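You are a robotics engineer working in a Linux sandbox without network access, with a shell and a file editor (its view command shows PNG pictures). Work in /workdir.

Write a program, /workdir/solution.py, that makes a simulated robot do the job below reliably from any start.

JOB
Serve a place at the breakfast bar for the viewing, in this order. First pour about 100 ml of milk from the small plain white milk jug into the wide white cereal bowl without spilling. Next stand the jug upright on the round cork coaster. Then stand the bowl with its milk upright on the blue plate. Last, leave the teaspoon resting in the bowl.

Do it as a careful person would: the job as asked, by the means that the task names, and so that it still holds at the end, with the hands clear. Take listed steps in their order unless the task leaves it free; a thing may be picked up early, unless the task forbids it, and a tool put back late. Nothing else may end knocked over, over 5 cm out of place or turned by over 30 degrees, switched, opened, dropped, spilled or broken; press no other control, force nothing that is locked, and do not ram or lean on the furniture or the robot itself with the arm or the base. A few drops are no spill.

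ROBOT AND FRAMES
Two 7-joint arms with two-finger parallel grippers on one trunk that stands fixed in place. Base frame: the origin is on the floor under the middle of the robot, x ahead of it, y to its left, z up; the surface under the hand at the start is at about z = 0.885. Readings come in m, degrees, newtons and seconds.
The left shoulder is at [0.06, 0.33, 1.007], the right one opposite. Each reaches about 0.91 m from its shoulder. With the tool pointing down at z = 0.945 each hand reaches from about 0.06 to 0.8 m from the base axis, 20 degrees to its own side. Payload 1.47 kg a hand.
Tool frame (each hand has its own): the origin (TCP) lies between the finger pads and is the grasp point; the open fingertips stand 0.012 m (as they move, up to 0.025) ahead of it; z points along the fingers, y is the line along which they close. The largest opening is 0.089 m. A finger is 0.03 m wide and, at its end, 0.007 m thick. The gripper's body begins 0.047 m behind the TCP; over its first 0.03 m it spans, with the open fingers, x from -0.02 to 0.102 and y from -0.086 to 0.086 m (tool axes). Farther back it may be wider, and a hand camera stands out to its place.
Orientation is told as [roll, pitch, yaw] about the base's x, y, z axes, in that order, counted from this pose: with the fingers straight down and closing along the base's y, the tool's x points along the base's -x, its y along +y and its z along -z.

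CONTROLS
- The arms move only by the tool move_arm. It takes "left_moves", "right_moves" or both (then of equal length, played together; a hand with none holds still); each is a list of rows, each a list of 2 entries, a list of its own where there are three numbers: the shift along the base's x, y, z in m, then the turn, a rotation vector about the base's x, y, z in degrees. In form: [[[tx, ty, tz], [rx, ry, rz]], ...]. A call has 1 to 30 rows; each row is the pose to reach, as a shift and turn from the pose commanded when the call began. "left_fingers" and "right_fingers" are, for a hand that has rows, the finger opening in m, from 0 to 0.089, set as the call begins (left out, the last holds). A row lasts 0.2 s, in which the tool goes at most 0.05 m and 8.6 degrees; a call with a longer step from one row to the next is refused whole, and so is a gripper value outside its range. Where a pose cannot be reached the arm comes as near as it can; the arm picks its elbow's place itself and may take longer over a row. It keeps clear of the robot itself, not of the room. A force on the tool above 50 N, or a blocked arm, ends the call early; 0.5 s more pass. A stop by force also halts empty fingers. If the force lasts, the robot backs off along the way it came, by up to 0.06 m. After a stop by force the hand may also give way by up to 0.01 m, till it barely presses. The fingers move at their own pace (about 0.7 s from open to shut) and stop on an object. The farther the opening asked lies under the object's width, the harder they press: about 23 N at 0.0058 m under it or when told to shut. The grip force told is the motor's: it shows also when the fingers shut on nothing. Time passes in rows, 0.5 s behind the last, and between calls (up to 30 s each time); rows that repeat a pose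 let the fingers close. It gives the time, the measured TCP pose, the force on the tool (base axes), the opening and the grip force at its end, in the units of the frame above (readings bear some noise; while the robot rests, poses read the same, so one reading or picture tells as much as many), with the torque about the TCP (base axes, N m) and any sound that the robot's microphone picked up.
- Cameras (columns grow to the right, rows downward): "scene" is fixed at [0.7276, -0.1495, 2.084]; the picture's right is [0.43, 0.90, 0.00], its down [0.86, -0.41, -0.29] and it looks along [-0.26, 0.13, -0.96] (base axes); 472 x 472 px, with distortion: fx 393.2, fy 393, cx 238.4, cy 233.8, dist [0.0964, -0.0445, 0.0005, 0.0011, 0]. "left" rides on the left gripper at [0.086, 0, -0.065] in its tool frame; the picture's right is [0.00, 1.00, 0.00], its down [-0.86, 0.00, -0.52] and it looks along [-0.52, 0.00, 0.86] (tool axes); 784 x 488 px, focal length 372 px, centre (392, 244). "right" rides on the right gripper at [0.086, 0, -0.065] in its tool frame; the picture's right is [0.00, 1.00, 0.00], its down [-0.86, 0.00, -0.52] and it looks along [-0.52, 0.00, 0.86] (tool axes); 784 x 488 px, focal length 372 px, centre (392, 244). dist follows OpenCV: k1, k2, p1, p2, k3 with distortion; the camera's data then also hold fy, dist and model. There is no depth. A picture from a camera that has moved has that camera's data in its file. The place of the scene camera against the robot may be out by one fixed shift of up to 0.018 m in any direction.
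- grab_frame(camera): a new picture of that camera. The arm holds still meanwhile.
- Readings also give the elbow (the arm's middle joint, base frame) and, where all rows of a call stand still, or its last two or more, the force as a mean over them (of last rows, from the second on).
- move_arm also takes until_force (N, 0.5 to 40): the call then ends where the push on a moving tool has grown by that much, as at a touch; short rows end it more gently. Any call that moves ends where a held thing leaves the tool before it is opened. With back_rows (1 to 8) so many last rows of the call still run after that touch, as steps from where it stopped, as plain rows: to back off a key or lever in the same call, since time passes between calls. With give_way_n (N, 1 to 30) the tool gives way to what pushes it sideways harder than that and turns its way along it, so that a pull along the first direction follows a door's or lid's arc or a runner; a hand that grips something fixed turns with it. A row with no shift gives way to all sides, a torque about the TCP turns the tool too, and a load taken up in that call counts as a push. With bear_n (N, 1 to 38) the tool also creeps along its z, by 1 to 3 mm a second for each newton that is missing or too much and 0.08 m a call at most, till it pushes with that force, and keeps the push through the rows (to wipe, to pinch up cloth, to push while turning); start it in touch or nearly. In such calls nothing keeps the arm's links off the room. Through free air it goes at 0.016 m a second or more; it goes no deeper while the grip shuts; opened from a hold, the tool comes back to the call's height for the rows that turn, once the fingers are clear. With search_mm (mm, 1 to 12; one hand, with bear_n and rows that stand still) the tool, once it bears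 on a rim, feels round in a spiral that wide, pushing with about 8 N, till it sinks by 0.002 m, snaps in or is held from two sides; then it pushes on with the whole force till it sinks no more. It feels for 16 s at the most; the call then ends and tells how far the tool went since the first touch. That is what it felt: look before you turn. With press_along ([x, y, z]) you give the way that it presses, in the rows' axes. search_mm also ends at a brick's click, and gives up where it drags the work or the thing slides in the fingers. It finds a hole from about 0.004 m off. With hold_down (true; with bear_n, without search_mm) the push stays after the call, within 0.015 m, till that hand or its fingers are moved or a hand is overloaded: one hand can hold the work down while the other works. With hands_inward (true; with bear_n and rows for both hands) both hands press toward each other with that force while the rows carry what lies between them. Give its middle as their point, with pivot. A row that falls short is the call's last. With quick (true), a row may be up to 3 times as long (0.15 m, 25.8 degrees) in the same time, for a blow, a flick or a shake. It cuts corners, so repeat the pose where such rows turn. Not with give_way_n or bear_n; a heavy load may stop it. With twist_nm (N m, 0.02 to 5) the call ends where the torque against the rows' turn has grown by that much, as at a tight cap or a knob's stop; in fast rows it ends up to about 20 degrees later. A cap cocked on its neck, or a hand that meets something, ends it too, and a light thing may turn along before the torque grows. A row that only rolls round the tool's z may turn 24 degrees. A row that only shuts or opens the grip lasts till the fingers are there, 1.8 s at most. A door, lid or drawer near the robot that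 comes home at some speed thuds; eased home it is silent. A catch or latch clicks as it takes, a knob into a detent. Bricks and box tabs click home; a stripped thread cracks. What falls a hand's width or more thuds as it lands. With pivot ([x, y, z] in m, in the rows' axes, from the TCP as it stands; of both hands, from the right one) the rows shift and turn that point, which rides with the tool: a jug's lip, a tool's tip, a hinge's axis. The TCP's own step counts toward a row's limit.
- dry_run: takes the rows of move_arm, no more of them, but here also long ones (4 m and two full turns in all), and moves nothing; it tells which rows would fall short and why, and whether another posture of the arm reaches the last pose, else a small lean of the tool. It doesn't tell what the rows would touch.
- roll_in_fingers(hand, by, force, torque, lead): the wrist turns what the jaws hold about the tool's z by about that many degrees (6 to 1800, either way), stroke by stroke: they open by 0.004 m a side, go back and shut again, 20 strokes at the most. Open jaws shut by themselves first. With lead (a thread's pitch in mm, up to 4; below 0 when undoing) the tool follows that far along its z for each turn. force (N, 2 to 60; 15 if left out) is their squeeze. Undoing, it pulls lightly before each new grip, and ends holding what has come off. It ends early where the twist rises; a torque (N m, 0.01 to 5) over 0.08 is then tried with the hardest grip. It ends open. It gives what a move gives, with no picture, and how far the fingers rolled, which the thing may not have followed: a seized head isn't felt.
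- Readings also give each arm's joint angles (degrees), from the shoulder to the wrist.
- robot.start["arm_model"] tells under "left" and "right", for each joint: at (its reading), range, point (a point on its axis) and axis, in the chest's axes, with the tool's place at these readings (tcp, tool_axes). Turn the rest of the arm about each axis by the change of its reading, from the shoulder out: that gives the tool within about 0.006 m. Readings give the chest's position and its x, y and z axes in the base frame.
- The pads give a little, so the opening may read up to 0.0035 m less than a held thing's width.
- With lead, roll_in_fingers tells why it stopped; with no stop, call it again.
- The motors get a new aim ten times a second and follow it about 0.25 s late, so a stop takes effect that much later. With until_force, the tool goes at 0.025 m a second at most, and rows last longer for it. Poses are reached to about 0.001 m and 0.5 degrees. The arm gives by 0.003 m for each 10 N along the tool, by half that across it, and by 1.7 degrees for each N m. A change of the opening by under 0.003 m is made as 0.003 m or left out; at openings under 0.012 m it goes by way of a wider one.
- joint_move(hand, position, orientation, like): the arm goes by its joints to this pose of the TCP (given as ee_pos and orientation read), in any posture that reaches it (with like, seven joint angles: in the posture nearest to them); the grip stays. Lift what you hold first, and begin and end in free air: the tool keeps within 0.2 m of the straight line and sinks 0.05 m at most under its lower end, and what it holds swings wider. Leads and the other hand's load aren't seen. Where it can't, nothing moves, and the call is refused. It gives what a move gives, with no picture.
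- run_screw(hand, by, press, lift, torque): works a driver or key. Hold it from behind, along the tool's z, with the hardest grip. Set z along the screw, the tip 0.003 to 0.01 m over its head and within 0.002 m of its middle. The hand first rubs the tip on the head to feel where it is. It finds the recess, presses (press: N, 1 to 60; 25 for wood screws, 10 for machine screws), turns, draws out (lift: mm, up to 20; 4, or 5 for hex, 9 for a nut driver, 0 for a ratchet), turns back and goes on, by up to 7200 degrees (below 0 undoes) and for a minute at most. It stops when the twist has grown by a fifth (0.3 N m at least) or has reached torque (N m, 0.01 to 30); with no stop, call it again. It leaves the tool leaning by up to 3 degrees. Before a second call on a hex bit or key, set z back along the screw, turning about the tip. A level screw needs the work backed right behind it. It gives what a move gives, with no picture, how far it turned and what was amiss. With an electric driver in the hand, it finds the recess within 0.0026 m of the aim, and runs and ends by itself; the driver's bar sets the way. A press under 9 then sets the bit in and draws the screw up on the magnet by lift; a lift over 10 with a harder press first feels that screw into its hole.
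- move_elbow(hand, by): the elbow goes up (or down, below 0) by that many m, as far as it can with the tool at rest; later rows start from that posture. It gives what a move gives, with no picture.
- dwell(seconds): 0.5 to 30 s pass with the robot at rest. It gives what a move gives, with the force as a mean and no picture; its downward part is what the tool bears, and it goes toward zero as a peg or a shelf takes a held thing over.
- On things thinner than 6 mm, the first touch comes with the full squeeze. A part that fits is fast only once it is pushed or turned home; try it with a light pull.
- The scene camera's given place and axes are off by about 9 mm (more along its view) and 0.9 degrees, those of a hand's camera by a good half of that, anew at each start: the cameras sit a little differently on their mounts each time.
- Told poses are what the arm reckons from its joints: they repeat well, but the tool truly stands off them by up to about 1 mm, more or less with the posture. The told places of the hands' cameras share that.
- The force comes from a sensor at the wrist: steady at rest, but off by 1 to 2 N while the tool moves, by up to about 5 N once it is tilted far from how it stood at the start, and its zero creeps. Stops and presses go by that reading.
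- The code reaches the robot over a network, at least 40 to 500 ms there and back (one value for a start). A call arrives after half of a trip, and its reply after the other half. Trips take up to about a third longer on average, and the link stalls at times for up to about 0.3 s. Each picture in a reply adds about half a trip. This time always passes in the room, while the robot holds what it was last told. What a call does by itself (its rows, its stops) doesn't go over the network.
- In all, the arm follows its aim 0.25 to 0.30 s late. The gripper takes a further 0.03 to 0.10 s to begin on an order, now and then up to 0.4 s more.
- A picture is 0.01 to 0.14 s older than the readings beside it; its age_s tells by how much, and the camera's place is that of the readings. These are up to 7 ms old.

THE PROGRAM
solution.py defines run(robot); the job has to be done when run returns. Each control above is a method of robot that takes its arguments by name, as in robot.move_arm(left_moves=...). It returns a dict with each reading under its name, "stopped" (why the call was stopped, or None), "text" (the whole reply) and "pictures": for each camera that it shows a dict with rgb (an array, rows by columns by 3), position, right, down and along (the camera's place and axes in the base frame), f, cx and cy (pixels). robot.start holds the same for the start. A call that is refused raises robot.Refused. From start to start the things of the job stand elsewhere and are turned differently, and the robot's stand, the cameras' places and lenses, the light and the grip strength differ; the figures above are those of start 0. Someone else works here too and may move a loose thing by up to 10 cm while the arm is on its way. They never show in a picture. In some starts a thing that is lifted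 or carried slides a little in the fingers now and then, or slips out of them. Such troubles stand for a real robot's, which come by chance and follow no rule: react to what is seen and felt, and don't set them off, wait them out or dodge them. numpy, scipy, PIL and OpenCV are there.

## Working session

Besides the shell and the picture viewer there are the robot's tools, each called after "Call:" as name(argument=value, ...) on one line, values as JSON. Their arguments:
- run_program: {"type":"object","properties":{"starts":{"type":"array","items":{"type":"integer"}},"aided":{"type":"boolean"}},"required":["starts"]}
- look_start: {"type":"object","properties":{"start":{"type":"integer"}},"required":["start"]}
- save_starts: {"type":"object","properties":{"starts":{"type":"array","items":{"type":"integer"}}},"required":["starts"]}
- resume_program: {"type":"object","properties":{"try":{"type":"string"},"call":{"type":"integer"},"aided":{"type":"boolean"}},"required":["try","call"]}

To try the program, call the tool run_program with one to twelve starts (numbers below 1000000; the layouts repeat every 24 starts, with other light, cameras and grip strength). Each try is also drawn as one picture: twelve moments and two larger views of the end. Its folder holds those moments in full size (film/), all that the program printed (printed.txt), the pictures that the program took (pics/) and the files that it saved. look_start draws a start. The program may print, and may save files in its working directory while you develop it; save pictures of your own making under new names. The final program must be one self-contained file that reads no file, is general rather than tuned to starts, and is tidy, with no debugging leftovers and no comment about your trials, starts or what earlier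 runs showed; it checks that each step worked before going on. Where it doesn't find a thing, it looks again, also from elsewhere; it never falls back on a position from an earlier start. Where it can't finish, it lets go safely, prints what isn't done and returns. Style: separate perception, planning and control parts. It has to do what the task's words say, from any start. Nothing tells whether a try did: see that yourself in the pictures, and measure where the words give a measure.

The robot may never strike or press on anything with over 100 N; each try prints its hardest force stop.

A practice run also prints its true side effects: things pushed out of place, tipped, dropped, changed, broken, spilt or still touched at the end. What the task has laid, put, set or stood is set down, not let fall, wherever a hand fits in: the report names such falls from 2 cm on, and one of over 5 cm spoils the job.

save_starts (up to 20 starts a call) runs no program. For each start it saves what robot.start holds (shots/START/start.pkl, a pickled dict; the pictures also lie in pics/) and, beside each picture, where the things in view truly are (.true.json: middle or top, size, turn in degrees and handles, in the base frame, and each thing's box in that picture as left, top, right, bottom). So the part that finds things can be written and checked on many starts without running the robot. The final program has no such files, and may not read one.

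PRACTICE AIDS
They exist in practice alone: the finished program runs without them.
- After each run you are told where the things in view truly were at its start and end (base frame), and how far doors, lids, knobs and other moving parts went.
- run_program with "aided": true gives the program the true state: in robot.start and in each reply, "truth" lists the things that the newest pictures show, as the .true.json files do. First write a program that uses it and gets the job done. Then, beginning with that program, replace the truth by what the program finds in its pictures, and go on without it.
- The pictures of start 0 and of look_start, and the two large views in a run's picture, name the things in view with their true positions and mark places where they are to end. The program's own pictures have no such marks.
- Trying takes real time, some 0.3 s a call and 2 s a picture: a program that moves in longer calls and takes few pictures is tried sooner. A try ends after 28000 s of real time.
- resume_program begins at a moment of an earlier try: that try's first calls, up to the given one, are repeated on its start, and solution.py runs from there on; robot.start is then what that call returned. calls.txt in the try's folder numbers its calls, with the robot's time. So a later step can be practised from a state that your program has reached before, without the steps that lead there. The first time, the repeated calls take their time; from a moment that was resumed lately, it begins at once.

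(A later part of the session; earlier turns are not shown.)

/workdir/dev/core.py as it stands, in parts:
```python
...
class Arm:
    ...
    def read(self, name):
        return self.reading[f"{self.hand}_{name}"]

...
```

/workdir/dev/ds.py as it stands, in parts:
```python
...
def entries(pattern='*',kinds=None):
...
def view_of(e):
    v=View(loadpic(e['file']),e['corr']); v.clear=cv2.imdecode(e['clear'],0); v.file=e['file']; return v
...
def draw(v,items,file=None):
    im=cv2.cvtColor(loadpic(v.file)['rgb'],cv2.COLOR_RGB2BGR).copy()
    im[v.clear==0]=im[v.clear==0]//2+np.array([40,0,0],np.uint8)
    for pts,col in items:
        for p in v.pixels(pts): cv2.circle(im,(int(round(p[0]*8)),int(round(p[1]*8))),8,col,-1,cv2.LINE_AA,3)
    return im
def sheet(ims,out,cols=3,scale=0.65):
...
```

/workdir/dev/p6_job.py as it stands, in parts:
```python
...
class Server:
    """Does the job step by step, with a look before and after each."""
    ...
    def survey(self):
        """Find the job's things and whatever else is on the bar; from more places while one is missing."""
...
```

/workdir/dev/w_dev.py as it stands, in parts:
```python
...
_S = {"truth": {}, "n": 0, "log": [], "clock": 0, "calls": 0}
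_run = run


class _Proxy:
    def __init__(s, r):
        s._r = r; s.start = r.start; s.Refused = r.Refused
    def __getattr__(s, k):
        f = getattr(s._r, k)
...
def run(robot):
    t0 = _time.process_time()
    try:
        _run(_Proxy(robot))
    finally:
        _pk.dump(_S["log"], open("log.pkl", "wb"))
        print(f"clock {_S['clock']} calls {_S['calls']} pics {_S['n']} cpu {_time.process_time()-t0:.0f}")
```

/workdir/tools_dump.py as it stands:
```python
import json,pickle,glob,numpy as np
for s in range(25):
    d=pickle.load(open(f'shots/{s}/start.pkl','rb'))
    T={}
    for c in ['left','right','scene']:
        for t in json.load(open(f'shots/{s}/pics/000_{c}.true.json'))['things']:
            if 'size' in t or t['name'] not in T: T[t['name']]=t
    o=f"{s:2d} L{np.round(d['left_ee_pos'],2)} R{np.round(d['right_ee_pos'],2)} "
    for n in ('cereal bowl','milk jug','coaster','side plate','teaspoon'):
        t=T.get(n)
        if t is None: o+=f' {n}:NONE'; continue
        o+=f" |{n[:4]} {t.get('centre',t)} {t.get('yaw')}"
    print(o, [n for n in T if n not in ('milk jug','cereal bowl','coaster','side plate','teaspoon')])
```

View /workdir/pics/a.png

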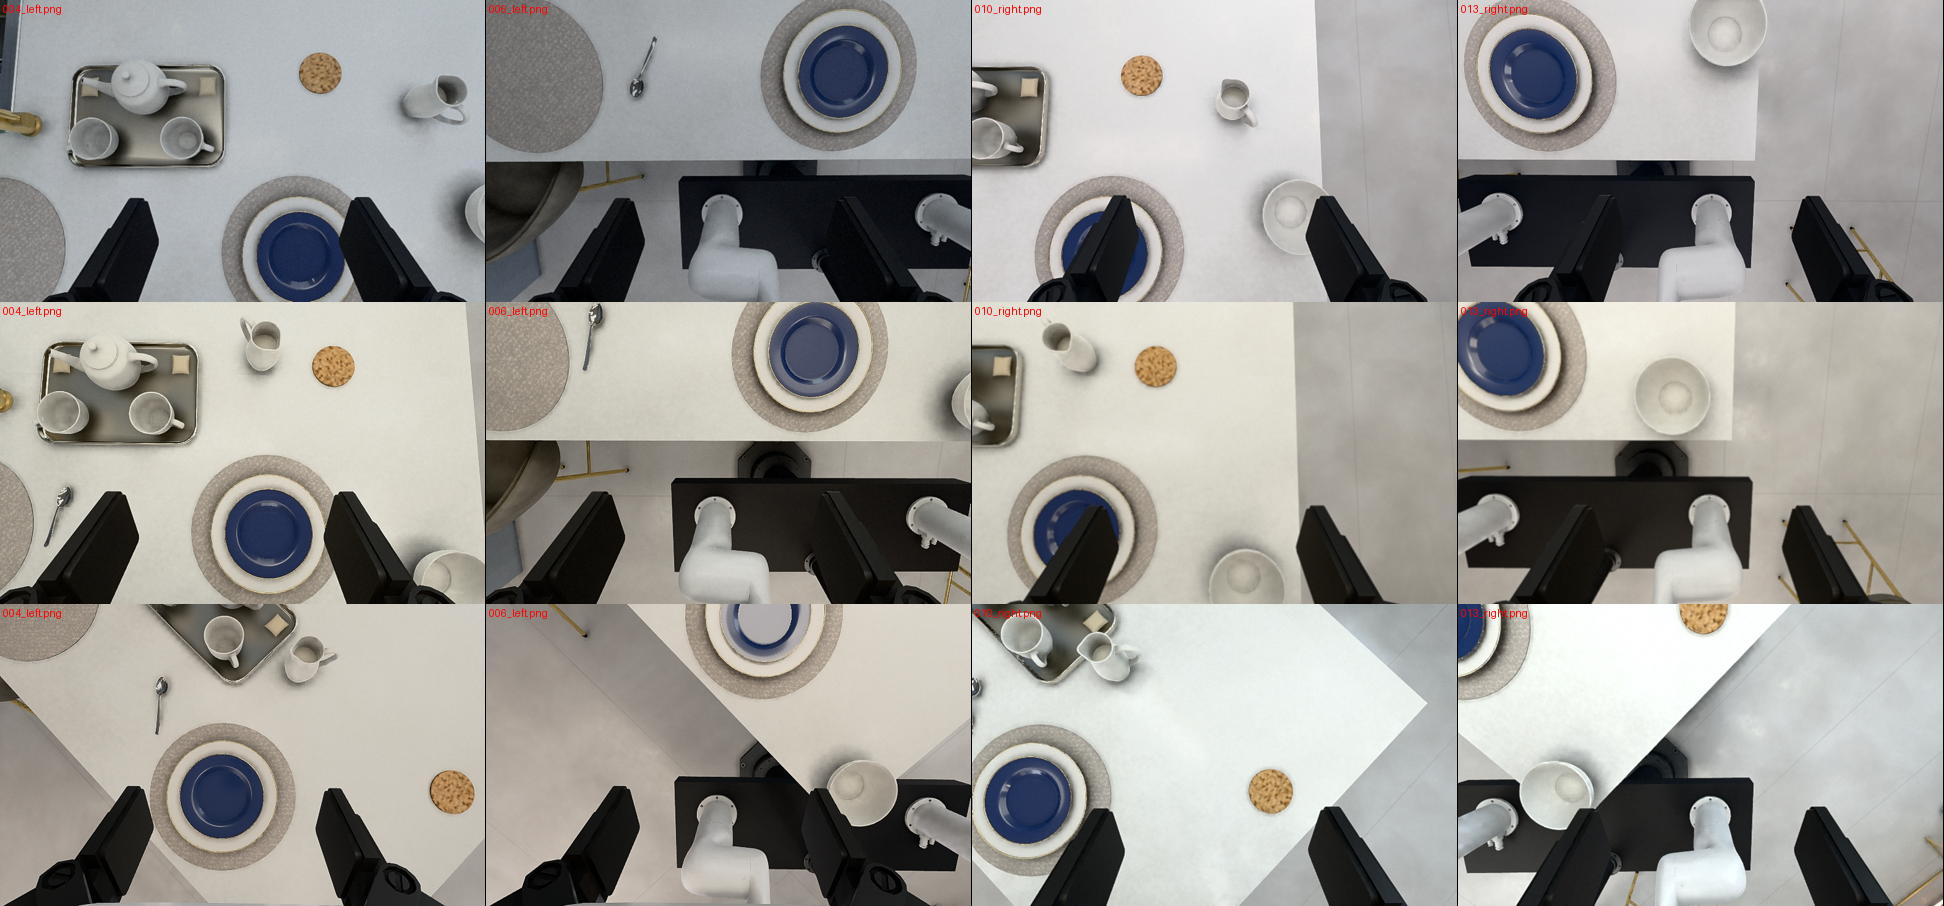

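```bash
cd /workdir/dev; python3 - <<'E'
s=open('w_dev.py').read()
s=s.replace('''_run = run
''','''_run = run
import builtins as _b
_DETAIL = []
def print(*a, **k):
    line = " ".join(str(x) for x in a); _DETAIL.append(line)
    if line.startswith(("Setback", "Not done", "Done", "clock")): _b.print(line[:200])
''',1)
s=s.replace('''        _run(_Proxy(robot))
    finally:''','''        if SURVEY_ONLY: Server(_Proxy(robot)).survey()
        else: _run(_Proxy(robot))
    finally:''')
s=s.replace('''cpu {_time.process_time()-t0:.0f}")''','''cpu {_time.process_time()-t0:.0f}")
        open("detail.txt", "w").write("\\n".join(_DETAIL) + "\\n")''')
open('w_dev.py','w').write(s)
E
cat > build.sh <<'E'
#!/bin/bash
# build.sh truth|survey|dev|weigh|final
cd /workdir/dev
cat p0_head.py p1_view.py p2_find.py p3_plan.py p4_plan.py p5_control.py p6_job.py > core.py
if [ "$1" = final ]; then cp core.py ../solution.py; else
 { cat core.py; echo; echo "USE_TRUTH = $([ $1 = truth -o $1 = survey ] && echo True || echo False)"; echo "SURVEY_ONLY = $([ $1 = survey ] && echo True || echo False)"; echo "WEIGH = $([ $1 = dev ] && echo False || echo True)"; cat w_dev.py; } > ../solution.py; fi
python3 -c "import sys; sys.dont_write_bytecode=True; sys.path.insert(0,'/workdir'); import solution" && wc -l ../solution.py
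E
./build.sh survey; python3 /workdir/tools_dump.py | cut -c1-220
```

```text
1496 ../solution.pyTraceback (most recent call last):
  File "/workdir/tools_dump.py", line 3, in <module>
    d=pickle.load(open(f'shots/{s}/start.pkl','rb'))
                  ~~~~^^^^^^^^^^^^^^^^^^^^^^^^^^^^^
FileNotFoundError: [Errno 2] No such file or directory: 'shots/0/start.pkl'
```

```bash
cd /workdir; python3 tools_dump.py | head -24 | cut -c1-220
```

```text
 0 L[0.39 0.06 1.22] R[ 0.33 -0.21  1.23]  |cere [0.538, -0.346, 0.919] 100.0 |milk [0.768, -0.227, 0.935] -141.0 |coas [0.861, 0.002, 0.888] -7.0 |side [0.45, 0.065, 0.903] -90.0 |teas [0.469, 0.489, 0.892] 156.0 ['dinn
 1 L[0.36 0.14 1.21] R[ 0.34 -0.2   1.27]  |cere [0.493, -0.233, 0.919] -105.0 |milk [0.828, 0.052, 0.935] 163.0 |coas [0.698, -0.133, 0.888] 100.0 |side [0.35, 0.165, 0.903] -90.0 |teas [0.209, 0.582, 0.892] 75.0 ['dinn
 2 L[0.31 0.07 1.25] R[ 0.32 -0.23  1.19]  |cere [0.568, -0.252, 0.919] -43.0 |milk [0.683, 0.126, 0.935] -163.0 |coas [0.921, -0.199, 0.888] -8.0 |side [0.4, 0.065, 0.903] -90.0 |teas [0.382, 0.368, 0.892] 86.0 ['dinner
 3 L[0.31 0.07 1.28] R[ 0.33 -0.2   1.24]  |cere [0.52, -0.26, 0.919] 89.0 |milk [0.838, -0.06, 0.935] 73.0 |coas [0.794, -0.234, 0.888] 27.0 |side [0.45, 0.015, 0.903] -90.0 |teas [0.317, 0.353, 0.892] 80.0 ['dinner pla
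 4 L[0.35 0.18 1.24] R[ 0.28 -0.53  1.29]  |cere [0.327, -0.018, 0.919] -178.0 |milk [0.934, -0.22, 0.935] 41.0 |coas [0.636, -0.267, 0.888] -64.0 |side [0.647, 0.152, 0.903] -135.0 |teas [0.74, 0.46, 0.892] -170.0 []
 5 L[0.32 0.04 1.16] R[ 0.33 -0.2   1.24]  |cere [0.43, -0.267, 0.919] 140.0 |milk [0.755, -0.033, 0.935] 123.0 |coas [0.783, -0.204, 0.888] 155.0 |side [0.45, 0.015, 0.903] -90.0 |teas [0.384, 0.366, 0.892] -92.0 ['dinn
 6 L[0.29 0.13 1.27] R[ 0.36 -0.16  1.23]  |cere [0.404, -0.247, 0.919] -65.0 |milk [0.911, 0.14, 0.935] 41.0 |coas [0.882, -0.043, 0.888] -86.0 |side [0.5, 0.115, 0.903] -90.0 |teas [0.528, 0.582, 0.892] -20.0 ['dinner 
 7 L[0.33 0.21 1.26] R[ 0.3  -0.11  1.29]  |cere [0.205, 0.004, 0.919] 56.0 |milk [0.877, 0.027, 0.935] -84.0 |coas [0.589, -0.309, 0.888] 32.0 |side [0.576, 0.223, 0.903] -135.0 |teas [0.785, 0.376, 0.892] -5.0 ['dinner
 8 L[0.38 0.58 1.18] R[ 0.29 -0.13  1.27]  |cere [0.469, -0.216, 0.919] -123.0 |milk [0.746, 0.066, 0.935] 141.0 |coas [0.745, -0.103, 0.888] -25.0 |side [0.35, 0.065, 0.903] -90.0 |teas [0.225, 0.471, 0.892] 104.0 ['rou
 9 L[0.44 0.47 1.16] R[ 0.37 -0.41  1.22]  |cere [0.364, -0.442, 0.919] -31.0 |milk [0.742, 0.047, 0.935] -180.0 |coas [0.857, -0.149, 0.888] -82.0 |side [0.35, -0.035, 0.903] -90.0 |teas [0.387, 0.292, 0.892] 158.0 ['ta
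10 L[0.39 0.05 1.22] R[ 0.32 -0.23  1.27]  |cere [0.336, -0.338, 0.919] 130.0 |milk [0.848, -0.151, 0.935] -66.0 |coas [0.791, 0.001, 0.888] -92.0 |side [0.4, 0.065, 0.903] -90.0 |teas [0.427, 0.317, 0.892] -107.0 ['dinn
11 L[ 0.32 -0.02  1.16] R[ 0.3  -0.35  1.28]  |cere [0.304, -0.471, 0.919] -113.0 |milk [0.819, -0.227, 0.935] 11.0 |coas [0.657, -0.291, 0.888] -115.0 |side [0.35, -0.135, 0.903] -90.0 |teas [0.307, 0.294, 0.892] 108.0 
12 L[0.31 0.07 1.24] R[ 0.34 -0.19  1.23]  |cere [0.374, -0.151, 0.919] 52.0 |milk [0.708, -0.124, 0.935] -116.0 |coas [0.782, -0.435, 0.888] -139.0 |side [0.576, 0.081, 0.903] -135.0 |teas [0.731, 0.365, 0.892] -27.0 ['
13 L[0.36 0.16 1.22] R[ 0.35 -0.17  1.25]  |cere [0.505, -0.202, 0.919] -145.0 |milk [0.759, 0.05, 0.935] 161.0 |coas [0.848, -0.086, 0.888] -89.0 |side [0.4, 0.115, 0.903] -90.0 |teas [0.332, 0.421, 0.892] -176.0 ['dinn
14 L[0.41 0.53 1.16] R[ 0.34 -0.2   1.23]  |cere [0.647, -0.409, 0.919] -103.0 |milk [0.828, 0.071, 0.935] -179.0 |coas [0.764, -0.068, 0.888] -19.0 |side [0.45, 0.015, 0.903] -90.0 |teas [0.362, 0.427, 0.892] 133.0 ['ro
15 L[0.29 0.27 1.2 ] R[ 0.39 -0.07  1.19]  |cere [0.383, -0.05, 0.919] 173.0 |milk [0.604, 0.252, 0.935] 17.0 |coas [0.831, -0.007, 0.888] -39.0 |side [0.35, 0.365, 0.903] -90.0 |teas [0.413, 0.776, 0.892] -9.0 ['dinner 
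16 L[0.47 0.64 1.16] R[ 0.35 -0.17  1.26]  |cere [0.385, -0.227, 0.919] 61.0 |milk [0.806, 0.098, 0.935] -7.0 |coas [0.797, -0.139, 0.888] -139.0 |side [0.45, 0.115, 0.903] -90.0 |teas [0.441, 0.41, 0.892] 27.0 ['round p
17 L[0.35 0.17 1.26] R[ 0.31 -0.1   1.29]  |cere [0.289, -0.095, 0.919] -101.0 |milk [0.764, 0.198, 0.935] 153.0 |coas [0.853, -0.045, 0.888] -55.0 |side [0.35, 0.165, 0.903] -90.0 |teas [0.302, 0.398, 0.892] 179.0 ['din
18 L[0.38 0.1  1.24] R[ 0.3  -0.25  1.26]  |cere [0.543, -0.333, 0.919] -123.0 |milk [0.851, -0.003, 0.935] 175.0 |coas [0.719, -0.135, 0.888] -82.0 |side [0.45, 0.065, 0.903] -90.0 |teas [0.333, 0.464, 0.892] 70.0 ['din
19 L[0.34 0.4  1.16] R[ 0.29 -0.36  1.28]  |cere [0.263, -0.453, 0.919] -178.0 |milk [0.842, -0.15, 0.935] -106.0 |coas [0.712, -0.377, 0.888] -14.0 |side [0.35, -0.035, 0.903] -90.0 |teas [0.329, 0.418, 0.892] -37.0 ['t
20 L[0.42 0.51 1.2 ] R[ 0.28 -0.27  1.22]  |cere [0.481, -0.354, 0.919] 141.0 |milk [0.858, 0.072, 0.935] 40.0 |coas [0.7, -0.341, 0.888] 16.0 |side [0.45, 0.015, 0.903] -90.0 |teas [0.514, 0.36, 0.892] 161.0 ['round pla
21 L[0.34 0.4  1.16] R[ 0.35 -0.44  1.19]  |cere [0.289, -0.456, 0.919] 178.0 |milk [0.836, -0.024, 0.935] 136.0 |coas [0.684, -0.325, 0.888] -85.0 |side [0.35, -0.035, 0.903] -90.0 |teas [0.298, 0.404, 0.892] -151.0 ['t
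22 L[0.42 0.5  1.22] R[ 0.3  -0.25  1.29]  |cere [0.525, -0.397, 0.919] -161.0 |milk [0.821, -0.027, 0.935] 65.0 |coas [0.82, -0.234, 0.888] -36.0 |side [0.5, 0.015, 0.903] -90.0 |teas [0.585, 0.367, 0.892] -83.0 ['round
23 L[0.29 0.13 1.26] R[ 0.34 -0.2   1.26]  |cere [0.291, -0.057, 0.919] -46.0 |milk [0.875, -0.189, 0.935] -70.0 |coas [0.711, -0.427, 0.888] 59.0 |side [0.647, 0.152, 0.903] -135.0 |teas [0.771, 0.473, 0.892] 148.0 []
```

Call:
run_program(starts=[8,9,10,11,12,13,14,15], aided=true)

```text
start 8: the program ran to its end; ended at 23 s after 10 calls; force stops 0; side effects: none; picture: runs/010_start8/film.png
truly, at the start (base frame, m): milk jug middle [0.746, 0.066, 0.935], turned 141.0 degrees; cereal bowl middle [0.469, -0.216, 0.919], turned -123.0 degrees; coaster middle [0.745, -0.103, 0.888], turned -25.0 degrees; side plate middle [0.35, 0.065, 0.903], turned -90.0 degrees; teaspoon middle [0.225, 0.471, 0.892], turned 104.0 degrees; round place mat middle [0.35, 0.755, 0.887], turned -90.0 degrees; tap lever middle [0.64, 0.645, 0.966], turned to 0.0 degrees (shut 0.0, open 50.0); teacup middle [0.595, 0.51, 0.92], turned 110.0 degrees; washing-up liquid pump middle [0.588, 0.83, 1.043], slid to -0.0 (shut 0.0, open 0.013); washing-up liquid bottle middle [0.575, 0.83, 0.946], turned -90.0 degrees; dinner plate middle [0.35, 0.065, 0.899], turned -90.0 degrees; teapot lid middle [0.71, 0.403, 0.992], turned -90.0 degrees; round place mat middle [0.35, 0.065, 0.886], turned -90.0 degrees; teacup middle [0.595, 0.3, 0.92], turned -110.0 degrees; tea tray middle [0.66, 0.405, 0.893], turned -90.0 degrees
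truly, at the end (base frame, m): milk jug middle [0.746, 0.066, 0.935], turned 141.0 degrees; cereal bowl middle [0.469, -0.216, 0.919], turned -123.0 degrees; coaster middle [0.745, -0.103, 0.888], turned -25.0 degrees; side plate middle [0.35, 0.065, 0.903], turned -90.0 degrees; teaspoon middle [0.225, 0.471, 0.892], turned 104.0 degrees
truly, parts that move: tap lever turns from 0 (shut) to 50 (open) degrees: 0 at the start, 0 to 0 on the way, 0 at the end; washing-up liquid pump slides from 0 (shut) to 13 (open) mm: -0 at the start, -0 to -0 on the way, -0 at the end
clock 21.7 calls 10 pics 4 cpu 2

start 9: the program ran to its end; ended at 18 s after 10 calls; force stops 0; side effects: none; picture: runs/010_start9/film.png
truly, at the start (base frame, m): milk jug middle [0.742, 0.047, 0.935], turned -180.0 degrees; cereal bowl middle [0.364, -0.442, 0.919], turned -31.0 degrees; coaster middle [0.857, -0.149, 0.888], turned -82.0 degrees; side plate middle [0.35, -0.035, 0.903], turned -90.0 degrees; teaspoon middle [0.387, 0.292, 0.892], turned 158.0 degrees; tap lever middle [0.64, 0.545, 0.966], turned to 0.0 degrees (shut 0.0, open 50.0); teacup middle [0.595, 0.41, 0.92], turned 110.0 degrees; washing-up liquid pump middle [0.588, 0.73, 1.043], slid to -0.0 (shut 0.0, open 0.013); round place mat middle [0.35, 0.655, 0.887], turned -90.0 degrees; teapot lid middle [0.71, 0.303, 0.992], turned -90.0 degrees; washing-up liquid bottle middle [0.575, 0.73, 0.946], turned -90.0 degrees; tea tray middle [0.66, 0.305, 0.893], turned -90.0 degrees; teapot middle [0.71, 0.305, 0.936], turned -90.0 degrees; teacup middle [0.595, 0.2, 0.92], turned -110.0 degrees; tea bag middle [0.731, 0.445, 0.894]; plug middle [0.678, 0.71, 0.901], turned 90.0 degrees
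truly, at the end (base frame, m): milk jug middle [0.742, 0.047, 0.935], turned -180.0 degrees; cereal bowl middle [0.364, -0.442, 0.919], turned -31.0 degrees; coaster middle [0.857, -0.149, 0.888], turned -82.0 degrees; side plate middle [0.35, -0.035, 0.903], turned -90.0 degrees; teaspoon middle [0.387, 0.292, 0.892], turned 158.0 degrees
truly, parts that move: tap lever turns from 0 (shut) to 50 (open) degrees: 0 at the start, 0 to 0 on the way, 0 at the end; washing-up liquid pump slides from 0 (shut) to 13 (open) mm: -0 at the start, -0 to -0 on the way, -0 at the end
clock 17.9 calls 10 pics 4 cpu 2

start 10: the program ran to its end; ended at 19 s after 10 calls; force stops 0; side effects: none; picture: runs/010_start10/film.png
truly, at the start (base frame, m): milk jug middle [0.848, -0.151, 0.935], turned -66.0 degrees; cereal bowl middle [0.336, -0.338, 0.919], turned 130.0 degrees; coaster middle [0.791, 0.001, 0.888], turned -92.0 degrees; side plate middle [0.4, 0.065, 0.903], turned -90.0 degrees; teaspoon middle [0.427, 0.317, 0.892], turned -107.0 degrees; dinner plate middle [0.4, 0.065, 0.899], turned -90.0 degrees; round place mat middle [0.4, 0.065, 0.886], turned -90.0 degrees
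truly, at the end (base frame, m): milk jug middle [0.848, -0.151, 0.935], turned -66.0 degrees; cereal bowl middle [0.336, -0.338, 0.919], turned 130.0 degrees; coaster middle [0.791, 0.001, 0.888], turned -92.0 degrees; side plate middle [0.4, 0.065, 0.903], turned -90.0 degrees; teaspoon middle [0.427, 0.317, 0.892], turned -107.0 degrees
clock 18.9 calls 10 pics 4 cpu 2

start 11: the program ran to its end; ended at 21 s after 10 calls; force stops 0; side effects: none; picture: runs/010_start11/film.png
truly, at the start (base frame, m): milk jug middle [0.819, -0.227, 0.935], turned 11.0 degrees; cereal bowl middle [0.304, -0.471, 0.919], turned -113.0 degrees; coaster middle [0.657, -0.291, 0.888], turned -115.0 degrees; side plate middle [0.35, -0.135, 0.903], turned -90.0 degrees; teaspoon middle [0.307, 0.294, 0.892], turned 108.0 degrees; dinner plate middle [0.35, -0.135, 0.899], turned -90.0 degrees; round place mat middle [0.35, -0.135, 0.886], turned -90.0 degrees; teacup middle [0.595, 0.1, 0.92], turned -110.0 degrees
truly, at the end (base frame, m): milk jug middle [0.819, -0.227, 0.935], turned 11.0 degrees; cereal bowl middle [0.304, -0.471, 0.919], turned -113.0 degrees; coaster middle [0.657, -0.291, 0.888], turned -115.0 degrees; side plate middle [0.35, -0.135, 0.903], turned -90.0 degrees; teaspoon middle [0.307, 0.294, 0.892], turned 108.0 degrees
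truly, parts that move: tap lever turns from 0 (shut) to 50 (open) degrees: 0 at the start, 0 to 0 on the way, 0 at the end
clock 20.9 calls 10 pics 4 cpu 2

start 12: the program ran to its end; ended at 19 s after 10 calls; force stops 0; side effects: none; picture: runs/010_start12/film.png
truly, at the start (base frame, m): milk jug middle [0.708, -0.124, 0.935], turned -116.0 degrees; cereal bowl middle [0.374, -0.151, 0.919], turned 52.0 degrees; coaster middle [0.782, -0.435, 0.888], turned -139.0 degrees; side plate middle [0.576, 0.081, 0.903], turned -135.0 degrees; teaspoon middle [0.731, 0.365, 0.892], turned -27.0 degrees; dinner plate middle [0.576, 0.081, 0.899], turned -135.0 degrees; round place mat middle [0.576, 0.081, 0.886], turned -135.0 degrees
truly, at the end (base frame, m): milk jug middle [0.708, -0.124, 0.935], turned -116.0 degrees; cereal bowl middle [0.374, -0.151, 0.919], turned 52.0 degrees; coaster middle [0.782, -0.435, 0.888], turned -139.0 degrees; side plate middle [0.576, 0.081, 0.903], turned -135.0 degrees; teaspoon middle [0.731, 0.365, 0.892], turned -27.0 degrees
clock 18.7 calls 10 pics 4 cpu 2

start 13: the program ran to its end; ended at 22 s after 10 calls; force stops 0; side effects: none; picture: runs/010_start13/film.png
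truly, at the start (base frame, m): milk jug middle [0.759, 0.05, 0.935], turned 161.0 degrees; cereal bowl middle [0.505, -0.202, 0.919], turned -145.0 degrees; coaster middle [0.848, -0.086, 0.888], turned -89.0 degrees; side plate middle [0.4, 0.115, 0.903], turned -90.0 degrees; teaspoon middle [0.332, 0.421, 0.892], turned -176.0 degrees; dinner plate middle [0.4, 0.115, 0.899], turned -90.0 degrees; round place mat middle [0.4, 0.115, 0.886], turned -90.0 degrees
truly, at the end (base frame, m): milk jug middle [0.759, 0.05, 0.935], turned 161.0 degrees; cereal bowl middle [0.505, -0.202, 0.919], turned -145.0 degrees; coaster middle [0.848, -0.086, 0.888], turned -89.0 degrees; side plate middle [0.4, 0.115, 0.903], turned -90.0 degrees; teaspoon middle [0.332, 0.421, 0.892], turned -176.0 degrees
clock 21.2 calls 10 pics 4 cpu 2

start 14: the program ran to its end; ended at 20 s after 10 calls; force stops 0; side effects: none; picture: runs/010_start14/film.png
truly, at the start (base frame, m): milk jug middle [0.828, 0.071, 0.935], turned -179.0 degrees; cereal bowl middle [0.647, -0.409, 0.919], turned -103.0 degrees; coaster middle [0.764, -0.068, 0.888], turned -19.0 degrees; side plate middle [0.45, 0.015, 0.903], turned -90.0 degrees; teaspoon middle [0.362, 0.427, 0.892], turned 133.0 degrees; round place mat middle [0.45, 0.705, 0.887], turned -90.0 degrees; teacup middle [0.695, 0.46, 0.92], turned 110.0 degrees; tap lever middle [0.74, 0.595, 0.966], turned to 0.0 degrees (shut 0.0, open 50.0); washing-up liquid pump middle [0.688, 0.78, 1.043], slid to -0.0 (shut 0.0, open 0.013); dinner plate middle [0.45, 0.015, 0.899], turned -90.0 degrees; round place mat middle [0.45, 0.015, 0.886], turned -90.0 degrees; washing-up liquid bottle middle [0.675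, 0.78, 0.946], turned -90.0 degrees
truly, at the end (base frame, m): milk jug middle [0.828, 0.071, 0.935], turned -179.0 degrees; cereal bowl middle [0.647, -0.409, 0.919], turned -103.0 degrees; coaster middle [0.764, -0.068, 0.888], turned -19.0 degrees; side plate middle [0.45, 0.015, 0.903], turned -90.0 degrees; teaspoon middle [0.362, 0.427, 0.892], turned 133.0 degrees
truly, parts that move: tap lever turns from 0 (shut) to 50 (open) degrees: 0 at the start, 0 to 0 on the way, 0 at the end; washing-up liquid pump slides from 0 (shut) to 13 (open) mm: -0 at the start, -0 to -0 on the way, -0 at the end
clock 19.7 calls 10 pics 4 cpu 2

start 15: the program ran to its end; ended at 20 s after 10 calls; force stops 0; side effects: none; picture: runs/010_start15/film.png
truly, at the start (base frame, m): milk jug middle [0.604, 0.252, 0.935], turned 17.0 degrees; cereal bowl middle [0.383, -0.05, 0.919], turned 173.0 degrees; coaster middle [0.831, -0.007, 0.888], turned -39.0 degrees; side plate middle [0.35, 0.365, 0.903], turned -90.0 degrees; teaspoon middle [0.413, 0.776, 0.892], turned -9.0 degrees; dinner plate middle [0.35, 0.365, 0.899], turned -90.0 degrees; round place mat middle [0.35, 0.365, 0.886], turned -90.0 degrees
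truly, at the end (base frame, m): milk jug middle [0.604, 0.252, 0.935], turned 17.0 degrees; cereal bowl middle [0.383, -0.05, 0.919], turned 173.0 degrees; coaster middle [0.831, -0.007, 0.888], turned -39.0 degrees; side plate middle [0.35, 0.365, 0.903], turned -90.0 degrees; teaspoon middle [0.413, 0.776, 0.892], turned -9.0 degrees
clock 19.9 calls 10 pics 4 cpu 2
```

```bash
cd /workdir/dev; python3 - <<'E'
from ds import *
ims=[]
seen=set()
for e in entries('009_start49'):
    if 'file' in e and e['n']>4 and e['n'] not in seen:
        seen.add(e['n']); v=view_of(e)
        # use last entry of this picture for the mask
        es=[x for x in entries('009_start49') if x.get('n')==e['n']]
        v=view_of(es[-1]); im=draw(v,[]); cv2.putText(im,f"{e['n']} "+','.join(x['kind'] for x in es),(5,30),0,1,(0,0,255),2); ims.append(im)
print(len(ims)); sheet(ims,'a.png',6,0.42)
E
```

```text
28
```

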